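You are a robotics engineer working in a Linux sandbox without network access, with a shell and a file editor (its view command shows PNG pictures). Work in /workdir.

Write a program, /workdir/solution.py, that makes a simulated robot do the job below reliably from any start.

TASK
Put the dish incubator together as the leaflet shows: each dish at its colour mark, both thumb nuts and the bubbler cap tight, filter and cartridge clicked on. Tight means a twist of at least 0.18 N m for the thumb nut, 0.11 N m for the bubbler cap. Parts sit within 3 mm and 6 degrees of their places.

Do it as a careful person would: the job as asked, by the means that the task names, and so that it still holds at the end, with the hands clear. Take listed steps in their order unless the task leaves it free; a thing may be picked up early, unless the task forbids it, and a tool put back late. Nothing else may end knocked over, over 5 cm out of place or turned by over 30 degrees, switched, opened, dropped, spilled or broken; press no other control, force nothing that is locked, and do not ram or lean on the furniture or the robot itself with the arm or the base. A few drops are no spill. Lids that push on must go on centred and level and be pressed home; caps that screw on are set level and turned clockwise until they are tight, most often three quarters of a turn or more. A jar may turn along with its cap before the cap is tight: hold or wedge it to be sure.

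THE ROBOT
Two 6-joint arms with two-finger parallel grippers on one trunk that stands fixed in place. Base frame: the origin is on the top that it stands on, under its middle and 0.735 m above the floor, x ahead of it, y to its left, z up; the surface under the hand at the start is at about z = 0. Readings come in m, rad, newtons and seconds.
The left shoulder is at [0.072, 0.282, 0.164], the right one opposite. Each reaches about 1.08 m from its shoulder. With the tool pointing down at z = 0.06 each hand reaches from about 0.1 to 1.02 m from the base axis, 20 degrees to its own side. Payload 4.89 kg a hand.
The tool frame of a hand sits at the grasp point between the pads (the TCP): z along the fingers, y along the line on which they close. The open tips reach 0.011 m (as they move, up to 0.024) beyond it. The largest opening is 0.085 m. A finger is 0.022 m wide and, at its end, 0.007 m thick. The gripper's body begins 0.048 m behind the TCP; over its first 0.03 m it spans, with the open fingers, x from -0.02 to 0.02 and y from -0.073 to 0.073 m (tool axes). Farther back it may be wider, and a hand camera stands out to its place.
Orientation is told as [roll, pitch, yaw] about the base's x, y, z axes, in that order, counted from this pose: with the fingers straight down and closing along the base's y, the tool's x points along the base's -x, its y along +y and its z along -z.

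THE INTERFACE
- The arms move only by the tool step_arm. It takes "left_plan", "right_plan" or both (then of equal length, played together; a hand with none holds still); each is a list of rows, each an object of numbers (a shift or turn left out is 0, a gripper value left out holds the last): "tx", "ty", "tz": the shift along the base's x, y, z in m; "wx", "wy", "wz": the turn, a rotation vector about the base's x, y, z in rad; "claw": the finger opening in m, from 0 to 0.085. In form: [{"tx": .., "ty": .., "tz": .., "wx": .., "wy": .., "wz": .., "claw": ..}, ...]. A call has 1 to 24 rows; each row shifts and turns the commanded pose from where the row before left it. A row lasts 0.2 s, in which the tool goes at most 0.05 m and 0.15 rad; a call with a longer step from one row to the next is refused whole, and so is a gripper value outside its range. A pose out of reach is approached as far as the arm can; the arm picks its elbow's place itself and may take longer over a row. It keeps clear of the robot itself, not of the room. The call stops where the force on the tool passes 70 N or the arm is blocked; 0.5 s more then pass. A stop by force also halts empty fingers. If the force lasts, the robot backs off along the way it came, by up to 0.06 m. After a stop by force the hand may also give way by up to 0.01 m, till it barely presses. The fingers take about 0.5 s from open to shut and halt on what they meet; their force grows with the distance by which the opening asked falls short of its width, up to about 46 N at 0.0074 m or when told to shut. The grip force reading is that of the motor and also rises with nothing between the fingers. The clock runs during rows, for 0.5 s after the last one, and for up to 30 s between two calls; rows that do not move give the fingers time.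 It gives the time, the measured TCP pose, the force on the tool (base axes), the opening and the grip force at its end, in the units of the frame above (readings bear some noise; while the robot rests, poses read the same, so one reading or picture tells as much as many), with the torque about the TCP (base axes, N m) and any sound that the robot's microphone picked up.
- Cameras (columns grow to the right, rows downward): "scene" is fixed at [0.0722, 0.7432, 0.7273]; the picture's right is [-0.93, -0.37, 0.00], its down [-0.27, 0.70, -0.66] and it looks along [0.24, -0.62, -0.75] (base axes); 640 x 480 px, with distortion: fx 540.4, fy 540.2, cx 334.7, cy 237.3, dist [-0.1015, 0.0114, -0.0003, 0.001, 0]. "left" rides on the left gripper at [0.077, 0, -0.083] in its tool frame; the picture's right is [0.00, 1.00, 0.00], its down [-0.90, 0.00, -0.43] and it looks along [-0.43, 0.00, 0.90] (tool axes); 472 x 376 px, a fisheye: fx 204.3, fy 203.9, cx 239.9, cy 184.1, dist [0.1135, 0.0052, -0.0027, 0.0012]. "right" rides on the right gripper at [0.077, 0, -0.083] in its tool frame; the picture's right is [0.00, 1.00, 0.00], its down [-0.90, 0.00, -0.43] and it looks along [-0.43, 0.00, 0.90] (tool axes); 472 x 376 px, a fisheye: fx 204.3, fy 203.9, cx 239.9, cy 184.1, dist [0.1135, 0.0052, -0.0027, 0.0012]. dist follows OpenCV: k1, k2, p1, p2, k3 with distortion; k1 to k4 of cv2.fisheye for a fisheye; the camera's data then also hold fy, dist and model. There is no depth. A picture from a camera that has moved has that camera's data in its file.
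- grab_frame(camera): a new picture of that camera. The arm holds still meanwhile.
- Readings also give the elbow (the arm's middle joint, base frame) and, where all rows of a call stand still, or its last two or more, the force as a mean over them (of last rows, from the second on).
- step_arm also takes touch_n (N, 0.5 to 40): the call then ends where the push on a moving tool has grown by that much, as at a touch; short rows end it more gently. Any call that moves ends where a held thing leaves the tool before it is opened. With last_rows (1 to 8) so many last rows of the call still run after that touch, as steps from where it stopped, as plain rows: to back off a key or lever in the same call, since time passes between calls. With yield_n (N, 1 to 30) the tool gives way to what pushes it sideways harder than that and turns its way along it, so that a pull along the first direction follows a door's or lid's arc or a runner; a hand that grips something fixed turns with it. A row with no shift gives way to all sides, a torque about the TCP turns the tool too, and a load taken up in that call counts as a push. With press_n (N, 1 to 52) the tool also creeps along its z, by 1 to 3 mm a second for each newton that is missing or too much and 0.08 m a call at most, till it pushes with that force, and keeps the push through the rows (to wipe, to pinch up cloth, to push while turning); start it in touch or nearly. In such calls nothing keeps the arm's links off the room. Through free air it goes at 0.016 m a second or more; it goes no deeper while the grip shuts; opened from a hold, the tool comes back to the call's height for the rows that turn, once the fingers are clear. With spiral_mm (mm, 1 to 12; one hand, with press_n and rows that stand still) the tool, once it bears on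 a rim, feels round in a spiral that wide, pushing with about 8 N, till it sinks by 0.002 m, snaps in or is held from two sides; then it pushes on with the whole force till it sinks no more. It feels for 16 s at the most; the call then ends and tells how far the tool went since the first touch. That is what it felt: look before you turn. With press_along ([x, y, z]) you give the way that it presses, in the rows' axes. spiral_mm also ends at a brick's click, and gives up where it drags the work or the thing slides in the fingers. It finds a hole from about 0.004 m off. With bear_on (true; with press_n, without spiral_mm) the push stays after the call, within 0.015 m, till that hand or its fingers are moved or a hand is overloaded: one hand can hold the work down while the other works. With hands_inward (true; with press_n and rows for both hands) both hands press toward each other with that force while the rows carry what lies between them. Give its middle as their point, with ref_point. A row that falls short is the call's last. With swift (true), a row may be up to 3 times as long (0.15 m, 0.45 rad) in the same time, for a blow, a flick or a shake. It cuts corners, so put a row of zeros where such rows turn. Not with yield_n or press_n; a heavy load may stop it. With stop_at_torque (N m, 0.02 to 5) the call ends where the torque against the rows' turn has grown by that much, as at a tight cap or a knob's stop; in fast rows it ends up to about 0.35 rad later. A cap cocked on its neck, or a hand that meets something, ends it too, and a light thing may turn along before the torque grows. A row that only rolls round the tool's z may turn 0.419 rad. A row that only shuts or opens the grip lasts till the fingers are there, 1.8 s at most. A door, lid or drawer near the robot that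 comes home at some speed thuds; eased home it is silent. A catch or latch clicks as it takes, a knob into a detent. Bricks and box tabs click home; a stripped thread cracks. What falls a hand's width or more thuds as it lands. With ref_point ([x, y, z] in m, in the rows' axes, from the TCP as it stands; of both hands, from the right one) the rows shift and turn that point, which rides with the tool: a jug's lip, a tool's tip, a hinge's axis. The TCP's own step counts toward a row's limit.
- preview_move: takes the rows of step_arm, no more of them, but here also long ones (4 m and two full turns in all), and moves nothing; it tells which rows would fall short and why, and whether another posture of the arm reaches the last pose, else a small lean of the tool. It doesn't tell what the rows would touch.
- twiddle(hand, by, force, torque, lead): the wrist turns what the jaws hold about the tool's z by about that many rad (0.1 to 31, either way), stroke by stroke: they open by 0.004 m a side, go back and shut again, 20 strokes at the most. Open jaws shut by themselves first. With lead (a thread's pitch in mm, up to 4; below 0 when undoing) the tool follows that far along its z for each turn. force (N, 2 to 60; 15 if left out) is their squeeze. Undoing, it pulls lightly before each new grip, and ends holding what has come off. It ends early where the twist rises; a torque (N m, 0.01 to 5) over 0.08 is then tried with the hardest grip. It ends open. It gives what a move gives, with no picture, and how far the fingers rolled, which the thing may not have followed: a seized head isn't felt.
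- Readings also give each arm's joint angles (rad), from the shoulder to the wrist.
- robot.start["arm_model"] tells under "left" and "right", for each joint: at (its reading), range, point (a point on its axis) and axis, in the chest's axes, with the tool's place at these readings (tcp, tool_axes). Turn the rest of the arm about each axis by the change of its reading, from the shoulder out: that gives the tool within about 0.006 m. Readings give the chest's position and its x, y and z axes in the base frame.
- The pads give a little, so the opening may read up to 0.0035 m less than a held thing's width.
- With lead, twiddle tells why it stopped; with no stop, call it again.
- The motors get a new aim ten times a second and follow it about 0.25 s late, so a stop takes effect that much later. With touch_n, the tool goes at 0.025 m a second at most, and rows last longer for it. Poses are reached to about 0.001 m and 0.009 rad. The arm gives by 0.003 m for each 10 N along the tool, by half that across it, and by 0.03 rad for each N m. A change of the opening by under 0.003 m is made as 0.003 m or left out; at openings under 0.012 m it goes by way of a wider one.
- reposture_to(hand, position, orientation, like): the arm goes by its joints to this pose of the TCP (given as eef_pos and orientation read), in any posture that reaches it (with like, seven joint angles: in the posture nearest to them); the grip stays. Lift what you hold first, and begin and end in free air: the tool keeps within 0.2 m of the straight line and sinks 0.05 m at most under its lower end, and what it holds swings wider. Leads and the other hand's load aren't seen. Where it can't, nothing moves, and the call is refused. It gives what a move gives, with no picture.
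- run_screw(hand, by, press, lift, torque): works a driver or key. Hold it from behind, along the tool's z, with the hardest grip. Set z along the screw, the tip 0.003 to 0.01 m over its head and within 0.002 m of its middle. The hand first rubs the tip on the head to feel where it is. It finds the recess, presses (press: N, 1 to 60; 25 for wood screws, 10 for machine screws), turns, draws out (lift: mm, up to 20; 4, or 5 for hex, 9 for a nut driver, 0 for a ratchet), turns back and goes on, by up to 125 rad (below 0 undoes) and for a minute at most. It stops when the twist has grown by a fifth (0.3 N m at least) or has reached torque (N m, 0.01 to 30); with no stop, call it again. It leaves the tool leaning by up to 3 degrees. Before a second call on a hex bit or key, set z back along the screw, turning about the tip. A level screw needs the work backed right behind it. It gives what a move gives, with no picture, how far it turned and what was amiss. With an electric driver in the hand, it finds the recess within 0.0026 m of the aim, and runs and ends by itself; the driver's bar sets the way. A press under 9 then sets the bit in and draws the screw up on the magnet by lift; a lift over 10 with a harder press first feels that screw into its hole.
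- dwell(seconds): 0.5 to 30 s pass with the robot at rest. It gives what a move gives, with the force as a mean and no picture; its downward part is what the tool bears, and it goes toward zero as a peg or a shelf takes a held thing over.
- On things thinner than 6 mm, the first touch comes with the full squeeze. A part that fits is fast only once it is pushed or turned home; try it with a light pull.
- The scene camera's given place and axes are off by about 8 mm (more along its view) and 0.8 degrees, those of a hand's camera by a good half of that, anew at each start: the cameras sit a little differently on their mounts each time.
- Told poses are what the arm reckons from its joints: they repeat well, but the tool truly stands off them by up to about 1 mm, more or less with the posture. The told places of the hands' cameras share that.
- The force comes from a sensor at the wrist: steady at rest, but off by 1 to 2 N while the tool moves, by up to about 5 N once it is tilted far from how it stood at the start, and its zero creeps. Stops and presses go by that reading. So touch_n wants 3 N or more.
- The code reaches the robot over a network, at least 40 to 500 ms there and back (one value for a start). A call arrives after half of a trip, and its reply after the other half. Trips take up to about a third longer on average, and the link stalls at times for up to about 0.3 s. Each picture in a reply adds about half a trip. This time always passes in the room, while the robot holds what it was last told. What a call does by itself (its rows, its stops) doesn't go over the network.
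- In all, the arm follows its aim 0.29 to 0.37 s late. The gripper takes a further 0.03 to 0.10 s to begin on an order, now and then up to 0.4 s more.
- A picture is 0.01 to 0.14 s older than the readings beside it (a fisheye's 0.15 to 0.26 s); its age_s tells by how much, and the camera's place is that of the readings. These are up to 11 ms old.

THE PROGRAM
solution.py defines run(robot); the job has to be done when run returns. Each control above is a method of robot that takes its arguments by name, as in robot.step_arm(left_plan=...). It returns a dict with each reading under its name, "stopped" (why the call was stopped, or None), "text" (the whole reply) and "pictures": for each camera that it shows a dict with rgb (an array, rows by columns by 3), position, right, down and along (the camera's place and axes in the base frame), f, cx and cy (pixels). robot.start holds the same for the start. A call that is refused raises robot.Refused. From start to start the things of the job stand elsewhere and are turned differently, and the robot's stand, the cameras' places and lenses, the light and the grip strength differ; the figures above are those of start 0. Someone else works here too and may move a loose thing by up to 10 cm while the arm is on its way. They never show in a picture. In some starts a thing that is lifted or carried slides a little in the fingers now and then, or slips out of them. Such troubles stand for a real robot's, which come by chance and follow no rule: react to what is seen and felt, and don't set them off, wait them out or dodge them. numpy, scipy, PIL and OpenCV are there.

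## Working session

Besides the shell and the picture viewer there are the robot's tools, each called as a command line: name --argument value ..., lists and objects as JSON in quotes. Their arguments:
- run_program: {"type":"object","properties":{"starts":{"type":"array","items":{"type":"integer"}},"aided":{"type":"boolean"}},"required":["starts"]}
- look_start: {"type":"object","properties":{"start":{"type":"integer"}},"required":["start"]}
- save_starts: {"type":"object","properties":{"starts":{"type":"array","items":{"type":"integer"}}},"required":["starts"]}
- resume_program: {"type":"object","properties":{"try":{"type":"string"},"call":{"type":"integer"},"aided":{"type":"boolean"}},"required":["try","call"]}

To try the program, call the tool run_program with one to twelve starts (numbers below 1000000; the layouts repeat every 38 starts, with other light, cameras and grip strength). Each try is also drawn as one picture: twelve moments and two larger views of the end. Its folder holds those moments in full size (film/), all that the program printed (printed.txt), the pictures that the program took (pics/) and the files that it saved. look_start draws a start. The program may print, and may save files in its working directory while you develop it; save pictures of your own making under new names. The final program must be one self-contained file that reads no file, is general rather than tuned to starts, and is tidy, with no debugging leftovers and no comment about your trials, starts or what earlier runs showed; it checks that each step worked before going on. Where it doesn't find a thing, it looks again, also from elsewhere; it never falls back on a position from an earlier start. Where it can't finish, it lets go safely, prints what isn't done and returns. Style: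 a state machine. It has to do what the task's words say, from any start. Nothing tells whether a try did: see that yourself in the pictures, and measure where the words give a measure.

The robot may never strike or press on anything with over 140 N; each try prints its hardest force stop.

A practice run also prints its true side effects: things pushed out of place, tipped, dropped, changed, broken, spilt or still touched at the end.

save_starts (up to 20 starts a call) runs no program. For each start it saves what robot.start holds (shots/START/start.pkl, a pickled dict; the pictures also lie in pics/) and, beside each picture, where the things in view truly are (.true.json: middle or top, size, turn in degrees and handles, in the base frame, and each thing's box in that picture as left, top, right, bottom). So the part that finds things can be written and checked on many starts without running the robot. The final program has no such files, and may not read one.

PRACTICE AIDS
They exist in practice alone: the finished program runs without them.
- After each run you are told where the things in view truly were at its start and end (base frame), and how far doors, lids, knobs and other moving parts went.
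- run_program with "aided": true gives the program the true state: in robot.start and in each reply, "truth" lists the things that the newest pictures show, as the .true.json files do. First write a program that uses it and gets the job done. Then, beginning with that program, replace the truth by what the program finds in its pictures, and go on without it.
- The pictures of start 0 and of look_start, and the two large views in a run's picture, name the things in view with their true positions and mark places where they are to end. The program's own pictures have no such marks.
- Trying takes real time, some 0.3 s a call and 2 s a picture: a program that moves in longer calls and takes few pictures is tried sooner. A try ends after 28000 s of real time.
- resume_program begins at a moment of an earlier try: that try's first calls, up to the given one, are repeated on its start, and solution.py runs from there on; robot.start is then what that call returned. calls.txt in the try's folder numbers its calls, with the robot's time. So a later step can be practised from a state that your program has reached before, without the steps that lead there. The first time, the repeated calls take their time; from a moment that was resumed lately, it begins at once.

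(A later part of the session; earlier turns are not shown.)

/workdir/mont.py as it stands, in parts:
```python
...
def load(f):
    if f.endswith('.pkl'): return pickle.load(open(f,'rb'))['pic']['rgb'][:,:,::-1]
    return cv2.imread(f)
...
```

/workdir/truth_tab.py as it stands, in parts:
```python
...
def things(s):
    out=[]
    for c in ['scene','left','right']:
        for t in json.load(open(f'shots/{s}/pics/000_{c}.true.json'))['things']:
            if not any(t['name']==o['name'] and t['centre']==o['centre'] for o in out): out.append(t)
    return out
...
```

```bash
cd /workdir && cat src/p2_models.py && cat src/p3_vision.py
```

```text
class Thing:
    """Solids that belong together, in a frame at the middle of their underside."""

    def __init__(self, solids):
        self.solids = solids
        self.bound = max(length(np.abs(solid.centre) + solid.half) for solid in solids)

    def distance(self, points):
        return np.min([solid.distance(points) for solid in self.solids], axis=0)


class Part(Thing):
    """A loose part of the kit. Its first solid is the one that is looked for in pictures.

    width: its size between the fingers. grip: the height at which they take it, and bite: how
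    far their tips go past that. sides: how many turns about its axis look alike (0: round).
    side_grip: the height at which it is taken when it lies, if it can lie.
    """

    def __init__(self, name, solids, width, grip, bite, sides=0, side_grip=None, unseen=()):
        super().__init__([*solids, *unseen])
        self.name, self.shown, self.sides = name, solids, sides
        self.width, self.grip, self.bite = width * MM, grip * MM, bite * MM
        self.side_grip = side_grip and side_grip * MM
        self.skin = np.vstack([solid.skin(max(4 * MM, solid.half.max() / 6))[0] for solid in self.solids])


COLOURS = ("red", "green", "blue", "yellow")
PLATE = Part("dish plate", [Solid("yellow", (28, 52), 0, 13, holes=[(18.6, 26, 1), (18.6, -26, 1)])],
             width=56, grip=7, bite=4.5, sides=2)
DISHES = {colour: Part(colour + " dish", [Solid(colour, 18, 7, 14, holes=[(11, 0, 1)])],
                       width=37, grip=10.5, bite=4, unseen=[Solid("glass", 17.5, 0, 7)]) for colour in COLOURS}
COVER = Part("cover", [Solid("blue", (5.2, 25.2), 40, 57.6)],
             width=10, grip=49, bite=6.5, sides=2, unseen=[Solid("glass", (62, 81), 0, 40)])
NUT = Part("thumb nut", [Solid("black", 12.7, 4, 14), Solid("black", 7, 0, 4)],
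           width=26, grip=9, bite=6, side_grip=8)
BOTTLE = Part("bottle", [Solid("white", 12.3, 54, 68, holes=[(7.9, 0, 1)]), Solid("glass", (17.6, 17.6), 0, 53.5)],
              width=36, grip=42, bite=10, sides=4, side_grip=38)
CAP = Part("bubbler cap", [Solid("blue", 17, 35, 53), Solid("white", 4, 53, 63), Solid("white", 2.8, 0, 35)],
           width=34, grip=44, bite=7, side_grip=44)
FILTER = Part("gas filter", [Solid("yellow", 15, 12, 20), Solid("white", 3, 20, 32)],
              width=30, grip=16, bite=6, side_grip=16, unseen=[Solid("white", 7, 0, 12)])
CARTRIDGE = Part("cartridge", [Solid("black", 12.9, 12, 50), Solid("green", 12.8, 50, 58),
                               Solid("white", 13, 0, 12, holes=[(4.3, 0, -1)])],
                 width=26, grip=45, bite=12, side_grip=41)
KIT = [PLATE, PLATE, *DISHES.values(), COVER, NUT, NUT, BOTTLE, CAP, FILTER, CARTRIDGE]

# The incubator's frame lies on its top face: x toward the leaflet, y to the left. Sizes in mm.
BOARD_TOP, BASE_TOP = 8 * MM, 48 * MM
PLATE_PLACES = [(0, 93), (0, 7)]
MARK_PLACES = [(69, 93), (69, 7), (-69, 93), (-69, 7)]
STUD_PLACES = [(44, 50), (-44, 50)]
SOCKET_PLACE, NIPPLE_PLACE, HOLDER_PLACE = (30, -92), (-40, -100), (132, -322)
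WELL_OFFSET, WELL_FLOOR = 26, 9
MAT = Solid("mat", (63.9, 82.9), -0.02, 0, (0, 50))
BOARD = Solid("board", (155, 380), -48, -40, (72, -2))
HOUSING = Solid("white", (76, 140), -40, -0.1, (0, -2))
HOLDER = Solid("white", 16, -40, -2, HOLDER_PLACE)
FITTINGS = [*(Solid("white", 3, 0, 54, place) for place in STUD_PLACES),
            Solid("white", (22.5, 22.5), 0, 18, SOCKET_PLACE), Solid("white", 4, 0, 10, NIPPLE_PLACE)]
PINS = [Solid("white", 4, -40, -31, place) for place in [(100, -257), (33, -324), (-33, -324)]]
BENCH = Thing([Solid("white", (2000, 2000), -148, -48), BOARD])
WALLS = Thing([Solid("white", (50, 2000), -50, 1500, (505, 0)), Solid("white", (2000, 50), -50, 1500, (0, -720))])
FIXTURES = [Thing([HOUSING, *FITTINGS]), Thing([HOLDER]), Thing(PINS)]
LEAFLET = Thing([Solid("white", (30, 212), 0, 300, (30, 0))])
LEAFLET_POSE = rigid((245 * MM, 0, -BASE_TOP), turn(27 * DEG * Y))
MAST = Thing([Solid("black", 60, 0, 300)])


# ---------------------------------------------------------------- the hand

WIDE_OPEN = 0.085
DOWN = np.diag([-1.0, 1.0, -1.0])
LENS = np.array([0.077, 0, -0.083])
PAD_HALF_WIDTH = 11 * MM
WRIST_SOLIDS = [Solid("hand", 39, -145, -85), Solid("hand", (19, 18), -113, -76, (82, 0)),
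                Solid("hand", (20, 8), -122, -96, (52, 0)), Solid("hand", (15, 20), -114, -76, (-44, 0))]


def tip_reach(opening):
    """How far the finger tips stand beyond the TCP."""
    return np.sqrt(0.0575 ** 2 - (opening / 2 - 0.0056) ** 2) - 0.033


def finger_solids(opening):
    half, tip = opening / 2 / MM, tip_reach(opening) / MM
    solids = [Solid("hand", (20, max(63, half + 31)), -100, min(-48, tip - 62))]
    for side in (-1, 1):
        solids += [Solid("hand", (11.5, 4), tip - 40, tip, (0, side * (half + 4))),
                   Solid("hand", (14, 9), tip - 48, tip - 36, (0, side * (half + 9))),
                   Solid("hand", (19, 16), tip - 64, tip - 45, (0, side * (half + 15)))]
    return solids


@functools.lru_cache(maxsize=None)
def hand_points(opening):
    """Points on the hand's surface, in the tool's frame."""
    solids = finger_solids(opening) + WRIST_SOLIDS
    points = [solid.skin(np.clip(solid.half.min(), 6 * MM, 12 * MM))[0] for solid in solids]
    corners = np.array(list(itertools.product((-1, 1), repeat=3)))
    return np.vstack(points + [solid.centre + corners * solid.half for solid in solids if not solid.round])


def attitude(yaw, lean=np.zeros(3)):
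    """The tool pointing down, turned by yaw and then leaned by a level rotation vector."""
    return turn(lean) @ turn(yaw * Z) @ DOWN


def yaw_and_lean(tool):
    lean = shortest_turn(-Z, tool[:3, 2])
    return heading(turn(-lean) @ tool[:3, :3] @ DOWN), lean


# ---------------------------------------------------------------- pictures

def ramp(value, low, high):
    return np.clip((value - low) / (high - low), 0, 1)


def likeness(paint, colours):
    """How far white-balanced colours look like this paint, from 0 to 1."""
    red, green, blue = np.moveaxis(colours, -1, 0)
    top, low = colours.max(-1), colours.min(-1)
    scale = top + 0.06
    if paint == "red":
        return ramp((red - np.maximum(green, blue)) / scale, 0.28, 0.42)
    if paint == "green":
        return ramp((green - np.maximum(red, blue)) / scale, 0.10, 0.22)
    if paint == "blue":
        return ramp((blue - red) / scale, 0.25, 0.40) * ramp((blue - green) / scale, 0.08, 0.18)
    if paint == "yellow":
        return ramp((np.minimum(red, green) - blue) / scale, 0.17, 0.30)
    if paint == "black":
        return ramp(top, 0.34, 0.24) * ramp(top - low, 0.12, 0.07)
    if paint == "mat":
        return ramp(top, 0.62, 0.45) * ramp(top - low, 0.16, 0.09)
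    if paint == "white":
        return ramp(top, 0.3, 0.5) * ramp((blue - red) / scale, 0.12, 0.05) * ramp((top - low) / scale, 0.25, 0.15)
    return ramp(top, 0.3, 0.5) * ramp((blue - red) / scale, -0.02, 0.06) * ramp((top - low) / scale, 0.42, 0.32)


class Camera:
    """What has been learnt about a hand's camera: its mount's error and its white."""

    def __init__(self):
        self.error = np.zeros(9)  # shift, turn, then scale and centre of the lens
        self.white = None


class View:
    """One picture from a hand's camera."""

    def __init__(self, picture, camera, tool, opening):
        self.picture, self.camera, self.tool = picture, camera, tool
        axes = np.array([picture["right"], picture["down"], picture["along"]], float).T
        self.told = rigid(picture["position"], turn(rotvec(axes)))
        self.fingers = [(solid, tool) for solid in finger_solids(opening)]
        rgb = np.asarray(picture["rgb"], np.float32)
        if camera.white is None:
            camera.white = self.bench_white(rgb)
        self.image = rgb / camera.white
        self.recalibrate()

    @staticmethod
    def bench_white(rgb):
        pixels = rgb[:len(rgb) // 2].reshape(-1, 3)
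        level = pixels.min(1)
        low, high = np.percentile(level, [72, 92])
        return np.median(pixels[(level >= low) & (level <= high)], axis=0).astype(np.float32)

    def recalibrate(self):
        error, picture = self.camera.error, self.picture
        self.pose = self.told @ rigid(error[:3], turn(error[3:6]))
        self.eye = self.pose[:3, 3]
        self.focal = np.array([picture["f"], picture["fy"]]) * (1 + error[6])
        self.middle = np.array([picture["cx"], picture["cy"]]) + error[7:9] * picture["f"]

    def bend(self, angle):
        return angle * np.polyval([*self.picture["dist"][::-1], 1], angle ** 2)

    def project(self, points):
        local = (points - self.eye) @ self.pose[:3, :3]
        off_axis = length(local[..., :2]) + 1e-12
        bent = self.bend(np.arctan2(off_axis, local[..., 2]))
        return local[..., :2] * (bent / off_axis)[..., None] * self.focal + self.middle

    def ray(self, pixels):
        flat = (pixels - self.middle) / self.focal
        angles = np.linspace(0, 1.4, 200)
        angle = np.interp(length(flat), self.bend(angles), angles)[..., None]
        return np.concatenate([unit(flat) * np.sin(angle), np.cos(angle)], -1) @ self.pose[:3, :3].T

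    def at_height(self, pixels, height):
        rays = self.ray(pixels)
        return self.eye + rays * ((height - self.eye[2]) / np.minimum(rays[..., 2:], -0.05))

    def in_frame(self, pixels, margin=4):
        size = np.array(self.image.shape[1::-1])
        inside = ((pixels > margin) & (pixels < size - 1 - margin)).all(-1)
        return inside & (length(pixels - self.middle) < 0.51 * size[0] - margin)

    def colours(self, pixels):
        grid = pixels.reshape(len(pixels), -1, 2).astype(np.float32)
        sampled = cv2.remap(self.image, grid, None, cv2.INTER_CUBIC, borderMode=cv2.BORDER_REPLICATE)
        return sampled.reshape(*pixels.shape[:-1], 3)

    def sees(self, points, screens=()):
        """Which points are in the picture and not behind the fingers or a screen."""
        seen = self.in_frame(self.project(points))
        for solid, pose in [*self.fingers, *screens]:
            back = inverse(pose)
            seen &= ~solid.hides(carry(back, points), carry(back, self.eye))
        return seen


# ---------------------------------------------------------------- fitting models to pictures

PIXEL_NOISE = 0.8


class Edges:
    """A model's edge points in one view, each matched with an edge of the picture."""

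    def __init__(self, solids, pose, view, reach, screens=()):
        eye = carry(inverse(pose), view.eye)
        groups = [solid.edges(eye) for solid in solids]
        owner = np.repeat(np.arange(len(solids)), [len(group) for group in groups])
        rows = np.vstack(groups)
        lifted = rows[:, :3] + 0.1 * MM * unit(eye - rows[:, :3])
        seen = view.sees(carry(pose, lifted), screens)
        for index, solid in enumerate(solids):
            if solid.paint != "glass":
                seen &= (owner == index) | ~solid.hides(lifted, eye)
        self.view, self.owner, self.local = view, owner[seen], rows[seen, :3]
        self.share_seen = seen.mean()
        self.normal, self.target, self.weight = np.zeros((0, 2)), np.zeros((0, 2)), np.zeros(0)
        if seen.any():
            self.match(solids, pose, rows[seen], reach)

    def match(self, solids, pose, rows, reach):
        """Search across each edge for the nearest step out of the solid's paint."""
        view = self.view
        pixels = view.project(carry(pose, self.local))
        tangent = unit(view.project(carry(pose, self.local + 0.1 * MM * rows[:, 3:6])) - pixels)
        outward = view.project(carry(pose, self.local + 0.1 * MM * rows[:, 6:9])) - pixels
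        normal = tangent[:, ::-1] * (1, -1)
        normal *= np.sign((normal * outward).sum(1) + 1e-12)[:, None]
        pad = 4
        steps = np.arange(-round(2 * reach) - pad, round(2 * reach) + pad + 1) / 2
        line = pixels[:, None] + steps[:, None] * normal[:, None]
        profile = sum(view.colours(line + side * tangent[:, None]) for side in (-0.8, 0, 0.8)) / 3
        slope = length(np.gradient(profile, 0.5, axis=1))
        like = np.zeros_like(slope)
        for index in np.unique(self.owner):
            like[self.owner == index] = likeness(solids[index].paint, profile[self.owner == index])
        inner, outer = like[:, :-2 * pad], like[:, 2 * pad:]
        before, peak, after = (slope[:, pad + k:slope.shape[1] - pad + k] for k in (-1, 0, 1))
        crease = rows[:, 9:10] > 0
        merit = np.tanh(peak / 0.07) * inner * np.where(crease, outer, 1 - 0.6 * outer)
        merit *= (peak >= before) & (peak > after)
        steps = steps[pad:-pad]
        best = np.arange(len(rows)), (merit * np.exp(-0.5 * (steps / reach) ** 2)).argmax(1)
        curve = np.minimum(before - 2 * peak + after, -1e-6)[best]
        offset = steps[best[1]] + np.clip(0.25 * (before - after)[best] / curve, -0.25, 0.25)
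        self.normal, self.target, self.weight = normal, pixels + offset[:, None] * normal, merit[best]

    def misses(self, pose):
        """Distances in pixels from the model's edge points to their matches."""
        return ((self.view.project(carry(pose, self.local)) - self.target) * self.normal).sum(1)


def solve_step(misses, weight, offset, sigma, scale):
    """One robust Gauss-Newton step on offset, which is expected to be within sigma of zero."""
    now = misses(offset)
    slopes = np.stack([misses(offset + 1e-5 * axis) - now for axis in np.eye(len(offset))], 1) / 1e-5
    weight = weight / (1 + (now / scale) ** 2) / PIXEL_NOISE ** 2
    information = slopes.T @ (slopes * weight[:, None]) + np.diag(sigma ** -2.0)
    return offset - np.linalg.solve(information, slopes.T @ (weight * now) + offset / sigma ** 2)


def fit(solids, pose, views, sigma, reaches=(6, 4, 3, 2, 1.5, 1.5), screens=(), frame=np.eye(3)):
    """Move a model onto its edges in the views. Returns its pose and the share of edges matched.

    sigma tells how sure the given pose is: three shifts and three turns along frame's axes.
    """
    pivot = carry(pose, solids[0].centre)

    def moved(offset):
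        return rigid(pivot + frame @ offset[:3], turn(frame @ offset[3:])) @ shifted(pose, -pivot)

    offset = np.zeros(6)
    for reach in reaches:
        found = [Edges(solids, moved(offset), view, reach, screens) for view in views]
        weight = np.concatenate([edges.weight for edges in found])
        if len(weight) < 8:
            return pose, 0.0

        def misses(trial):
            placed = moved(trial)
            return np.concatenate([edges.misses(placed) for edges in found])

        for scale in (reach / 2, reach / 4):
            offset = solve_step(misses, weight, offset, np.asarray(sigma), scale)
    return moved(offset), float(np.mean(weight * np.exp(-0.5 * (misses(offset) / 0.8) ** 2)))
```

```bash
cd /workdir && cat src/p5_arms.py && cat dev.py viz.py mont.py truth_tab.py lib0.py meas2.py
```

```text
# ---------------------------------------------------------------- the arms

class Trouble(Exception):
    """A step did not go as it should; it may be tried again."""


def beads(start, end, radius, count):
    """A link as a row of spheres: x, y, z and radius."""
    return np.c_[np.linspace(start, end, count), np.full(count, radius)]


def gap_between(first, second):
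    return (length(first[:, None, :3] - second[None, :, :3]) - first[:, 3:] - second[:, 3]).min()


class Arm:
    """One arm: its geometry, its readings and its moves."""

    UPPER, FORE, SIDESTEP, WRIST, HAND = 0.425, 0.392, 0.134, 0.1, 0.242
    ROLL_LIMIT = 2.85

    def __init__(self, link, side):
        self.link, self.side = link, side
        self.mirror = -1 if side == "left" else 1
        self.shoulder = np.add(link.robot.start["arm_model"][side]["point"][0], link.reading["chest position"])
        self.camera = Camera()
        self.calibrated = False
        self.aimed_opening = WIDE_OPEN

    @property
    def pose(self):
        rotation = Rotation.from_euler("xyz", self.read("orientation")).as_matrix()
        return rigid(self.read("eef_pos"), rotation @ DOWN)

    @property
    def opening(self):
        return float(self.read("grip_width"))

    def read(self, name):
        return np.array(self.link.reading[f"{self.side}_{name}"])

    def pan(self, tool):
        """The direction of the arm's plane."""
        wrist = tool[:3, 3] - self.HAND * tool[:3, 2] - self.shoulder
        offset = np.arcsin(min(1, self.SIDESTEP / length(wrist[:2])))
        return np.arctan2(wrist[1], wrist[0]) - self.mirror * offset

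    def links(self, tool):
        """Spheres that cover the arm's inner and outer links, and the room left to its limits."""
        pan, along = self.pan(tool), tool[:3, 2]
        out = np.array([np.cos(pan), np.sin(pan), 0])
        across = np.cross(Z, out)
        inward = self.mirror * across
        wrist = tool[:3, 3] - self.HAND * along
        offset = np.cross(along, across)
        knuckle = wrist - self.WRIST * unit(offset)
        span = np.array([(knuckle - self.shoulder) @ out, knuckle[2] - self.shoulder[2]])
        reach = length(span)
        cosine = (self.UPPER ** 2 + reach ** 2 - self.FORE ** 2) / (2 * self.UPPER * reach)
        rise = np.arctan2(span[1], span[0]) + np.arccos(np.clip(cosine, -1, 1))
        elbow = self.shoulder + self.UPPER * (np.cos(rise) * out + np.sin(rise) * Z)
        step = self.SIDESTEP * inward
        inner = np.vstack([beads(self.shoulder * (1, 1, 0), self.shoulder, 0.065, 4),
                           beads(self.shoulder, self.shoulder + 1.1 * step, 0.06, 4),
                           beads(self.shoulder + step, elbow + step, 0.052, 11)])
        outer = np.vstack([beads(elbow + step, elbow, 0.06, 3), beads(elbow, knuckle - step, 0.045, 10),
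                           beads(knuckle - 1.1 * step, knuckle, 0.045, 4), beads(knuckle, wrist, 0.045, 3),
                           beads(wrist - 0.015 * along, wrist + 0.12 * along, 0.042, 4)])
        roll = angle_between(tool[:3, 0], -unit(offset))
        room = min(reach - 0.157, 0.8 - reach, span[0] - 0.02, length(offset) - 0.4, (self.ROLL_LIMIT - roll) / 4)
        return inner, outer, room
import pickle,glob,json,os,time
for _f in sorted(glob.glob('/workdir/src/p*.py')): exec(compile(open(_f).read(),_f,'exec'))
from viz import overlay,sheet
class FakeLink:
    def __init__(s,start):
        s.robot=s; s.start=start; s.reading=dict(start)
def fake(n=0): return FakeLink(pickle.load(open(f'/workdir/shots/{n}/start.pkl','rb')))
import sys; sys.path.insert(0,'/workdir/src')
from p1_shapes import *
def overlay(v,solids,pose,size=None,zoom=None,centre=None):
    eye=carry(inverse(pose),v.eye); pts=[]
    for s in solids:
        e=s.edges(eye); h=np.zeros(len(e),bool)
        for o in solids:
            if o is not s and o.paint!='glass': h|=o.hides(e[:,:3]+unit(eye-e[:,:3])*1e-4,eye)
        pts.append(e[~h,:3])
    uv=v.project(carry(pose,np.vstack(pts)))
    size=size or max(30,np.ptp(uv,axis=0).max()*1.4); zoom=320/size
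    c=(uv.min(0)+uv.max(0))/2 if centre is None else v.project(carry(pose,centre))
    M=np.array([[zoom,0,-(c[0]-size/2)*zoom],[0,zoom,-(c[1]-size/2)*zoom]],float)
    im=cv2.warpAffine(v.image[:,:,::-1],M,(320,320),flags=cv2.INTER_CUBIC)
    im=np.clip(225*np.maximum(im,0)**0.8,0,255).astype(np.uint8)
    for p in np.clip(uv@M[:,:2].T+M[:,2],-999,999): cv2.circle(im,(int(p[0]*4),int(p[1]*4)),4,(255,0,255),-1,cv2.LINE_AA,2)
    return im[::-1,::-1].copy()
def sheet(ims,cols=6,out='view/a.png',labels=None):
    ims=[cv2.resize(i,(300,300)) for i in ims]
    for i,l in zip(ims,labels or []): cv2.putText(i,l,(3,15),0,.5,(0,0,255),1,cv2.LINE_AA)
    while len(ims)%cols: ims.append(ims[0]*0)
    cv2.imwrite(out,np.vstack([np.hstack(ims[i:i+cols]) for i in range(0,len(ims),cols)]))
import pickle,cv2,numpy as np,sys
def load(f):
    if f.endswith('.pkl'): return pickle.load(open(f,'rb'))['pic']['rgb'][:,:,::-1]
    return cv2.imread(f)
def mont(files,out='view/a.png',cols=3,scale=1.35,gain=1.3,flip=True,crop=None):
    ims=[]
    for f in files:
        im=load(f)
        if crop: im=im[crop[1]:crop[3],crop[0]:crop[2]]
        if flip: im=im[::-1,::-1]
        im=np.clip(cv2.resize(im,None,fx=scale,fy=scale,interpolation=cv2.INTER_CUBIC)*float(gain),0,255).astype(np.uint8)
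        cv2.putText(im,f.split('/')[-1],(3,15),0,.5,(0,255,255),1)
        ims.append(im)
    while len(ims)%cols: ims.append(ims[0]*0)
    cv2.imwrite(out,np.vstack([np.hstack(ims[i:i+cols]) for i in range(0,len(ims),cols)]))
import pickle,cv2,numpy as np,json
def things(s):
    out=[]
    for c in ['scene','left','right']:
        for t in json.load(open(f'shots/{s}/pics/000_{c}.true.json'))['things']:
            if not any(t['name']==o['name'] and t['centre']==o['centre'] for o in out): out.append(t)
    return out
if __name__=='__main__':
  for s in range(40):
    T=things(s)
    b=[t for t in T if t['name']=='incubator kit board'][0]
    a=np.radians(b['yaw']+90);R=np.array([[np.cos(a),np.sin(a)],[-np.sin(a),np.cos(a)]])
    print(s,'board',b['centre'],b['yaw'],b['size'],b['foot_top_z'])
    if s<4:
      for t in T:
        print('    ',t['name'],(R@(np.array(t['centre'][:2])-b['centre'][:2])).round(3),t['centre'][2],t['size'],(t['yaw']-b['yaw']+180)%360-180,t['tilt'],t['foot_top_z'],{k:v for k,v in t.items() if k not in ['name','centre','size','yaw','tilt','foot_top_z','box']})
import numpy as np, pickle, cv2, time
from scipy.spatial.transform import Rotation as Rot
R0=np.diag([-1.,1.,-1.])
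def rotv(v): return Rot.from_rotvec(v).as_matrix()
def Rz(a): return rotv([0,0,a])
def Ry(a): return rotv([0,a,0])
def Rx(a): return rotv([a,0,0])
CAM=np.array([0.077,0,-0.083])
class Bot:
    def __init__(s,robot):
        s.r=robot; s.last=robot.start; s.n=0
    def pose(s,h):
        return np.array(s.last[h+'_eef_pos']), Rot.from_euler('xyz',s.last[h+'_orientation']).as_matrix()@R0
    def step(s,h,rows,**kw):
        s.last=s.r.step_arm(**{h+'_plan':rows},**kw)
        if s.last['stopped']: print('STOP',s.last['stopped'])
        return s.last
    def rows(s,h,p,R=None,claw=None,v=0.045,w=0.14):
        p0,Ra=s.pose(h)
        d=np.array(p)-p0
        rv=np.zeros(3) if R is None else Rot.from_matrix(R@Ra.T).as_rotvec()
        n=int(max(1,np.ceil(np.linalg.norm(d)/v),np.ceil(np.linalg.norm(rv)/w)))
        row=dict(zip(['tx','ty','tz','wx','wy','wz'],map(float,np.r_[d,rv]/n)))
        if claw is not None: row['claw']=claw
        return [row]*n
    def move(s,h,p,R=None,claw=None,v=0.045,w=0.14,**kw):
        rows=s.rows(h,p,R,claw,v,w)
        for i in range(0,len(rows),24):
            s.step(h,rows[i:i+24],**kw)
            if s.last['stopped']: break
        return s.last
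    def pic(s,c,name=None):
        r=s.r.grab_frame(camera=c)
        p=r['pictures'][c]
        if name:
            pickle.dump({'pic':p,'truth':r.get('truth'),'pose':s.pose(c) if c!='scene' else None},open(name+'.pkl','wb'))
        return p
import pickle
exec(''.join(open(f'src/{f}.py').read() for f in ['p1_shapes','p2_models','p3_vision']))
cal=np.load('cal006.npy'); cam=Camera(); cam.error[:6]=cal[:6]
def view(k):
    d=pickle.load(open(f'runs/006_start0/v{k}.pkl','rb'))
    return View(d['pic'],cam,rigid(*d['pose']),0.085)
VS=[view(k) for k in range(27)]
from viz import *
def lying(c,yaw,h): 
    R=turn(Z*yaw*DEG)@turn(Y*np.pi/2); return rigid(np.array(c)-R[:,2]*h/2,R)
def tune(make,dims,pose,views,sigma,rounds=3):
    dims=dict(dims)
    for r in range(rounds):
        pose,q=fit(make(**dims),pose,views,sigma,(4,3,2,1.5) if r==0 else (1.5,1.5))
        solids=make(**dims)
        E=[Edges(solids,pose,v,2) for v in views]; E=[e for e in E if len(e.weight)]
        m=np.concatenate([e.misses(pose) for e in E]); w=np.concatenate([e.weight for e in E])/(1+(m/0.6)**2)
        J=[]
        for k in dims:
            s2=make(**{**dims,k:dims[k]+0.01}); col=[]
            for e in E:
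                L=e.local.copy()
                for i,(a,b) in enumerate(zip(solids,s2)):
                    sel=e.owner==i; P=L[sel]-a.centre; Q=P*b.half/a.half
                    for (r1,y1,s1),(r2,y2,_) in zip(a.holes,b.holes):
                        h=(abs(length(P[:,:2]-(0,y1))-r1)<1e-6)&(P[:,2]*s1>0); Q[h,:2]=(P[h,:2]-(0,y1))*r2/r1+(0,y2)
                    L[sel]=Q+b.centre
                col.append(((e.view.project(carry(pose,L))-e.target)*e.normal).sum(1))
            J.append((np.concatenate(col)-m)/0.01)
        for k in range(3):
            J.append((np.concatenate([e.misses(shifted(pose,np.eye(3)[k]*1e-5)) for e in E])-m)/0.01*(sigma[k]>0.001))
        J=np.array(J).T; d=-np.linalg.solve(J.T@(J*w[:,None])+np.eye(J.shape[1])*0.5,J.T@(w*m))
        for k,x in zip(dims,d): dims[k]+=x
        pose=shifted(pose,d[-3:]*MM)
    print({k:round(float(v),2) for k,v in dims.items()},'q %.2f'%q,'at',(pose[:3,3]*1000).round(1),'tilt %.1f'%(tilt(pose)/DEG),'hd %.1f'%(heading(pose)/DEG))
    return make(**dims),pose
```

View /workdir/start0/pics/000_scene.png

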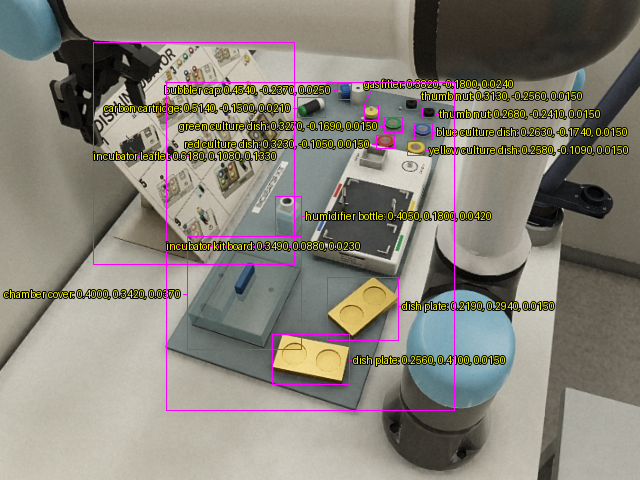

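```bash
cd /workdir && python3 -c "
from truth_tab import *
for t in things(0): print({k:v for k,v in t.items() if k!='box'})
"; cat ba0.py; ls runs; ls runs/006_start0 | head -50
```

```text
{'name': 'dish plate', 'centre': [0.219, 0.294, 0.015], 'size': [0.056, 0.104, 0.013], 'yaw': 157.0, 'tilt': 0, 'foot_top_z': [0.008, 0.021]}
{'name': 'dish plate', 'centre': [0.256, 0.41, 0.015], 'size': [0.056, 0.104, 0.013], 'yaw': 101.0, 'tilt': 0, 'foot_top_z': [0.008, 0.021]}
{'name': 'blue culture dish', 'centre': [0.263, -0.174, 0.015], 'size': [0.037, 0.037, 0.014], 'yaw': -86.0, 'tilt': 0, 'foot_top_z': [0.008, 0.022]}
{'name': 'red culture dish', 'centre': [0.323, -0.105, 0.015], 'size': [0.037, 0.037, 0.014], 'yaw': -86.0, 'tilt': 0, 'foot_top_z': [0.008, 0.022]}
{'name': 'green culture dish', 'centre': [0.327, -0.169, 0.015], 'size': [0.037, 0.037, 0.014], 'yaw': -86.0, 'tilt': 0, 'foot_top_z': [0.008, 0.022]}
{'name': 'yellow culture dish', 'centre': [0.258, -0.109, 0.015], 'size': [0.037, 0.037, 0.014], 'yaw': -86.0, 'tilt': 0, 'foot_top_z': [0.008, 0.022]}
{'name': 'chamber cover', 'centre': [0.4, 0.342, 0.037], 'size': [0.162, 0.124, 0.058], 'yaw': -86.0, 'tilt': 0, 'foot_top_z': [0.008, 0.066]}
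{'name': 'humidifier bottle', 'centre': [0.405, 0.18, 0.042], 'size': [0.036, 0.036, 0.068], 'yaw': 88.0, 'tilt': 0, 'foot_top_z': [0.008, 0.076]}
{'name': 'thumb nut', 'centre': [0.268, -0.241, 0.015], 'size': [0.026, 0.026, 0.014], 'yaw': -86.0, 'tilt': 0, 'foot_top_z': [0.008, 0.022]}
{'name': 'thumb nut', 'centre': [0.313, -0.256, 0.015], 'size': [0.026, 0.026, 0.014], 'yaw': 166.0, 'tilt': 0, 'foot_top_z': [0.008, 0.022]}
{'name': 'bubbler cap', 'centre': [0.454, -0.237, 0.025], 'size': [0.034, 0.034, 0.063], 'yaw': 28.0, 'tilt': 90, 'foot_top_z': [0.008, 0.042]}
{'name': 'gas filter', 'centre': [0.382, -0.18, 0.024], 'size': [0.03, 0.03, 0.032], 'yaw': -95.0, 'tilt': 0, 'foot_top_z': [0.008, 0.04]}
{'name': 'carbon cartridge', 'centre': [0.514, -0.15, 0.021], 'size': [0.026, 0.026, 0.058], 'yaw': 64.0, 'tilt': 90, 'foot_top_z': [0.008, 0.034]}
{'name': 'incubator leaflet', 'centre': [0.618, 0.108, 0.133], 'size': [0.42, 0.193, 0.265], 'yaw': -86.0, 'tilt': 0, 'foot_top_z': [0.0, 0.265]}
{'name': 'incubator kit board', 'centre': [0.349, 0.088, 0.023], 'size': [0.76, 0.31, 0.046], 'yaw': -86.0, 'tilt': 0, 'foot_top_z': [0.0, 0.046]}
from cam0 import *
from scipy.optimize import least_squares
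import sys
views=[V(f'runs/006_start0/v{k}.pkl') for k in range(12)]
# params: mount 6 (+4 intr), base x,y,yaw,z, dims
names=['matu','matv0','matv1','marku','markhu','markv','markhv','markc','ringu','ringv','ringr']
x0=np.r_[np.zeros(10),0.277,0.083,np.radians(4),0.046, 0.063,-0.033,0.133,0.069,0.003,0.043,0.018,0.05,-0.04,-0.1,0.0145]
def model(x):
    d=dict(zip(names,x[14:]));P=[];N=[];G=[];pol=[]
    def rect(cu,cv,hu,hv,g,m):
        for s in(1,-1):
            n=max(2,int(round(0.036*0+m[0])))
            for t in np.linspace(-1,1,m[0]+2)[1:-1]: P.append([cu+s*hu,cv+t*hv]);N.append([s,0]);G.append(g)
            for t in np.linspace(-1,1,m[1]+2)[1:-1]: P.append([cu+t*hu,cv+s*hv]);N.append([0,s]);G.append(g)
    rect(0,(d['matv0']+d['matv1'])/2,d['matu'],(d['matv1']-d['matv0'])/2,0,(30,24))
    for su in(1,-1):
        for sv in(1,-1): rect(su*d['marku'],d['markc']+sv*d['markv'],d['markhu'],d['markhv'],1,(6,1))
    for a in np.linspace(0,2*np.pi,24,endpoint=False):
        P.append([d['ringu']+d['ringr']*np.cos(a),d['ringv']+d['ringr']*np.sin(a)]);N.append([np.cos(a),np.sin(a)]);G.append(2)
    c,s=np.cos(x[12]),np.sin(x[12]);R=np.array([[c,-s],[s,c]])
    P=np.array(P)@R.T+x[10:12];N=np.array(N)@R.T
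    return np.c_[P,np.full(len(P),x[13])],np.c_[N,np.zeros(len(P))],np.array(G)
def measure(v,x,L):
    v.set(x[:10]);P,N,G=model(x);T=np.cross(N,[0,0,1.])
    p=v.proj(P);t=v.proj(P+T*1e-4)-p;t/=np.linalg.norm(t,axis=1)[:,None];n=np.c_[t[:,1],-t[:,0]]
    n*=np.sign(((v.proj(P+N*1e-4)-p)*n).sum(1))[:,None]
    ts=np.arange(-L-1,L+1.01,0.25);g=v.img.min(2)
    prof=sum(map_coordinates(g,[(p+t*o)[:,1:2]+n[:,1:2]*ts,(p+t*o)[:,0:1]+n[:,0:1]*ts],order=3,mode='nearest') for o in(-1,0,1))/3
    d=np.gradient(prof,axis=1)*4; d[G==2]=(prof[G==2].max(1)[:,None]-prof[G==2])*0.5
    i=(d*np.exp(-ts**2/(2*(L)**2)))[:,2:-2].argmax(1)+2;r=np.arange(len(P))
    a,b,c=d[r,i-1],d[r,i],d[r,i+1];o=ts[i]+0.25*np.clip(0.5*(a-c)/(a-2*b+c-1e-9),-1,1)
    ok=(b>15)&(p[:,1]<205)&(p[:,1]>4)&(np.hypot(p[:,0]-236,p[:,1]-188)<235)&(p[:,0]>4)&(p[:,0]<467)
    return p+n*o[:,None],n,ok
x=x0.copy()
for intr in (0,1):
  for L in ([5,4,3,2,2] if not intr else [2,2]):
    M=[measure(v,x,L) for v in views]
    def res(x):
        P,N,G=model(x);out=[]
        for v,(q,n,ok) in zip(views,M):
            v.set(x[:10]);out.append(((v.proj(P)-q)*n).sum(1)[ok])
        return np.r_[np.concatenate(out),x[6:10]*np.array([100,1,1,100])*(0.01 if intr else 1e4),(x[21]-0.05)*1e5]
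    r=least_squares(res,x,loss='cauchy',f_scale=0.3,x_scale='jac');x=r.x
  print('mount',(x[:3]*1000).round(2),np.degrees(x[3:6]).round(3),x[6:10].round(4),'base',x[10:14].round(5),np.degrees(x[12]),dict(zip(names,(x[14:]*1000).round(2))),np.median(abs(r.fun)))
  P,N,G=model(x)
  for v,(q,n,ok) in zip(views,M):
    v.set(x[:10]);e=((v.proj(P)-q)*n).sum(1)
    J=np.stack([((v.proj(P+np.eye(3)[k]*1e-3)-v.proj(P))*n).sum(1) for k in range(3)],1)
    g=ok&(abs(e)<1.5)
    print(g.sum(),np.median(abs(e[g])).round(2),np.linalg.lstsq(J[g],-e[g],rcond=None)[0].round(2))
  if not intr: np.save('cal006.npy',x)
002_start1
004_start0
005_start0
006_start0
007_start2
008_start2
calls.txt
film
film.png
pics
printed.txt
solution.py
v0.pkl
v1.pkl
v10.pkl
v11.pkl
v12.pkl
v13.pkl
v14.pkl
v15.pkl
v16.pkl
v17.pkl
v18.pkl
v19.pkl
v2.pkl
v20.pkl
v21.pkl
v22.pkl
v23.pkl
v24.pkl
v25.pkl
v26.pkl
v27.pkl
v28.pkl
v29.pkl
v3.pkl
v4.pkl
v5.pkl
v6.pkl
v7.pkl
v8.pkl
v9.pkl
```

```bash
cd /workdir && python3 - <<'E'
import pickle
s=pickle.load(open('shots/0/start.pkl','rb'))
print(s.keys())
for k,v in s['arm_model']['left'].items(): print(k,v)
print(s['text'][:1500])
E
cat > build.sh <<'E'
#!/bin/bash
# usage: build.sh [extra dev files appended after the sources]
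cd /workdir && cat src/p*.py "$@" > solution.py && python3 -m py_compile solution.py && wc -l solution.py
E
chmod +x build.sh; cat exp5.py | head -40; sed -n 1,40p runs/006_start0/calls.txt
```

```text
dict_keys(['stopped', 'text', 't', 'left_eef_pos', 'left_orientation', 'left_contact_force', 'left_ft_torque', 'left_grip_width', 'left_gripper_force', 'left_joint angles', 'left_elbow', 'right_eef_pos', 'right_orientation', 'right_contact_force', 'right_ft_torque', 'right_grip_width', 'right_gripper_force', 'right_joint angles', 'right_elbow', 'chest position', 'chest axes', 'pictures', 'arm_model'])
at [-0.08465, 0.02409, 0.0, 1.64253, 1.66644, 1.57045, -0.08412]
range [[-2.96706, 2.96706], [-1.65806, 1.95477], [0.0, 0.0], [0.03491, 2.86234], [-1.15192, 4.76475], [-2.96706, 2.96706], [-3.05433, 3.05433]]
point [[0.06, 0.42, 0.0], [0.0717, 0.2825, 0.0], [0.0717, 0.2825, 0.0], [0.0708, 0.4139, 0.4249], [0.4596, 0.4468, 0.3875], [0.4703, 0.3203, 0.3875], [0.5699, 0.3287, 0.2875]]
axis [[0.0, 0.0, -1.0], [-0.0845, 0.9964, 0.0], [0.0, 0.0, 0.0], [-0.0845, 0.9964, 0.0], [0.0845, -0.9964, 0.0], [0.9964, 0.0845, 0.0], [-0.0001, 0.0003, 1.0]]
slides [False, False, False, False, False, False, False]
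tcp [0.57, 0.3287, 0.1454]
tool_axes [[-1.0, -0.0004, -0.0001], [-0.0004, 1.0, -0.0003], [0.0001, -0.0003, -1.0]]
t: 0.0
left_eef_pos: [0.5702, 0.3286, 0.3094]
left_orientation: [0.0, 0.0, 0.0]
left_contact_force: [0.0, 0.0, 0.0]
left_ft_torque: [0.0, 0.0, 0.0]
left_grip_width: 0.0853
left_gripper_force: 0.0
left_joint angles: [-0.084, 0.024, 0.0, 1.642, 1.667, 1.571, -0.084]
left_elbow: [0.071, 0.4143, 0.5889]
right_eef_pos: [0.5621, -0.2192, 0.2711]
right_orientation: [0.0, 0.0, 0.0]
right_contact_force: [0.0, 0.0, 0.0]
right_ft_torque: [0.0, 0.0, 0.0]
right_grip_width: 0.0853
right_gripper_force: 0.0
right_joint angles: [0.131, 0.093, 0.0, 1.669, 1.761, 1.571, 0.131]
right_elbow: [0.0979, -0.408, 0.5872]
chest position: [-0.0001, -0.0, 0.1639]
chest axes: [[1.0, -0.0003, 0.0], [0.0003, 1.0, 0.0], [0.0, 0.0, 1.0]]
import re
def run(robot):
    b=Bot(robot)
    b.move('left',[0.40,0.40,0.55])
    b.move('right',[0.50,-0.35,0.30])
    def prev(h,via):
        p0,Ra=b.pose(h); rows=[]
        for q,Q in via:
            rows.append(dict(zip(['tx','ty','tz','wx','wy','wz'],map(float,np.r_[np.array(q)-p0,Rot.from_matrix(Q@Ra.T).as_rotvec()]))));p0,Ra=np.array(q),Q
        return robot.preview_move(**{h+'_plan':rows})
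    out=[]
    for z in (0.035,0.12,0.22,0.4):
      for lean,laz in [(0,0)]+[(l,a) for l in (20,45) for a in range(0,360,45)]:
        for yaw in (0,180) if z<0.1 else (0,):
          a=np.radians(laz); R=rotv(np.radians(lean)*np.array([-np.sin(a),np.cos(a),0]))@Rz(np.radians(yaw*0.5))@R0
          far=np.array([0.06+0.46,-0.42,z]); d=np.array([-0.4,0,0])
          r=prev('right',[(far,R),(far+d,R)])
          m=re.search(r'row (\d): (.*?); short by ([\d.]+) m',r['text'])
          out.append((z,lean,laz,yaw,m.groups() if m else None,R))
    pickle.dump(out,open('reach.pkl','wb'))
    b.move('right',[0.42,-0.4,0.30])
    b.move('left',[0.52,0.03,0.66],Ry(-1.2)@R0); b.step('left',[{}]); b.pic('left','r0')
1 2.9 s step_arm
2 4.5 s step_arm
3 6.8 s step_arm
4 7.8 s step_arm
5 8.0 s grab_frame
6 11.3 s step_arm
7 12.4 s step_arm
8 12.6 s grab_frame
9 13.9 s step_arm
10 15.0 s step_arm
11 15.2 s grab_frame
12 16.9 s step_arm
13 17.9 s step_arm
14 18.1 s grab_frame
15 21.3 s step_arm
16 22.3 s step_arm
17 22.5 s grab_frame
18 25.8 s step_arm
19 26.9 s step_arm
20 27.1 s grab_frame
21 28.4 s step_arm
22 29.4 s step_arm
23 29.6 s grab_frame
24 31.7 s step_arm
25 32.8 s step_arm
26 33.0 s grab_frame
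27 37.3 s step_arm
28 38.3 s step_arm
29 38.5 s grab_frame
30 40.6 s step_arm
31 41.7 s step_arm
32 41.9 s grab_frame
33 43.8 s step_arm
34 44.9 s step_arm
35 45.0 s grab_frame
36 47.4 s step_arm
37 48.5 s step_arm
38 48.7 s grab_frame
39 49.8 s step_arm
40 51.4 s step_arm
```

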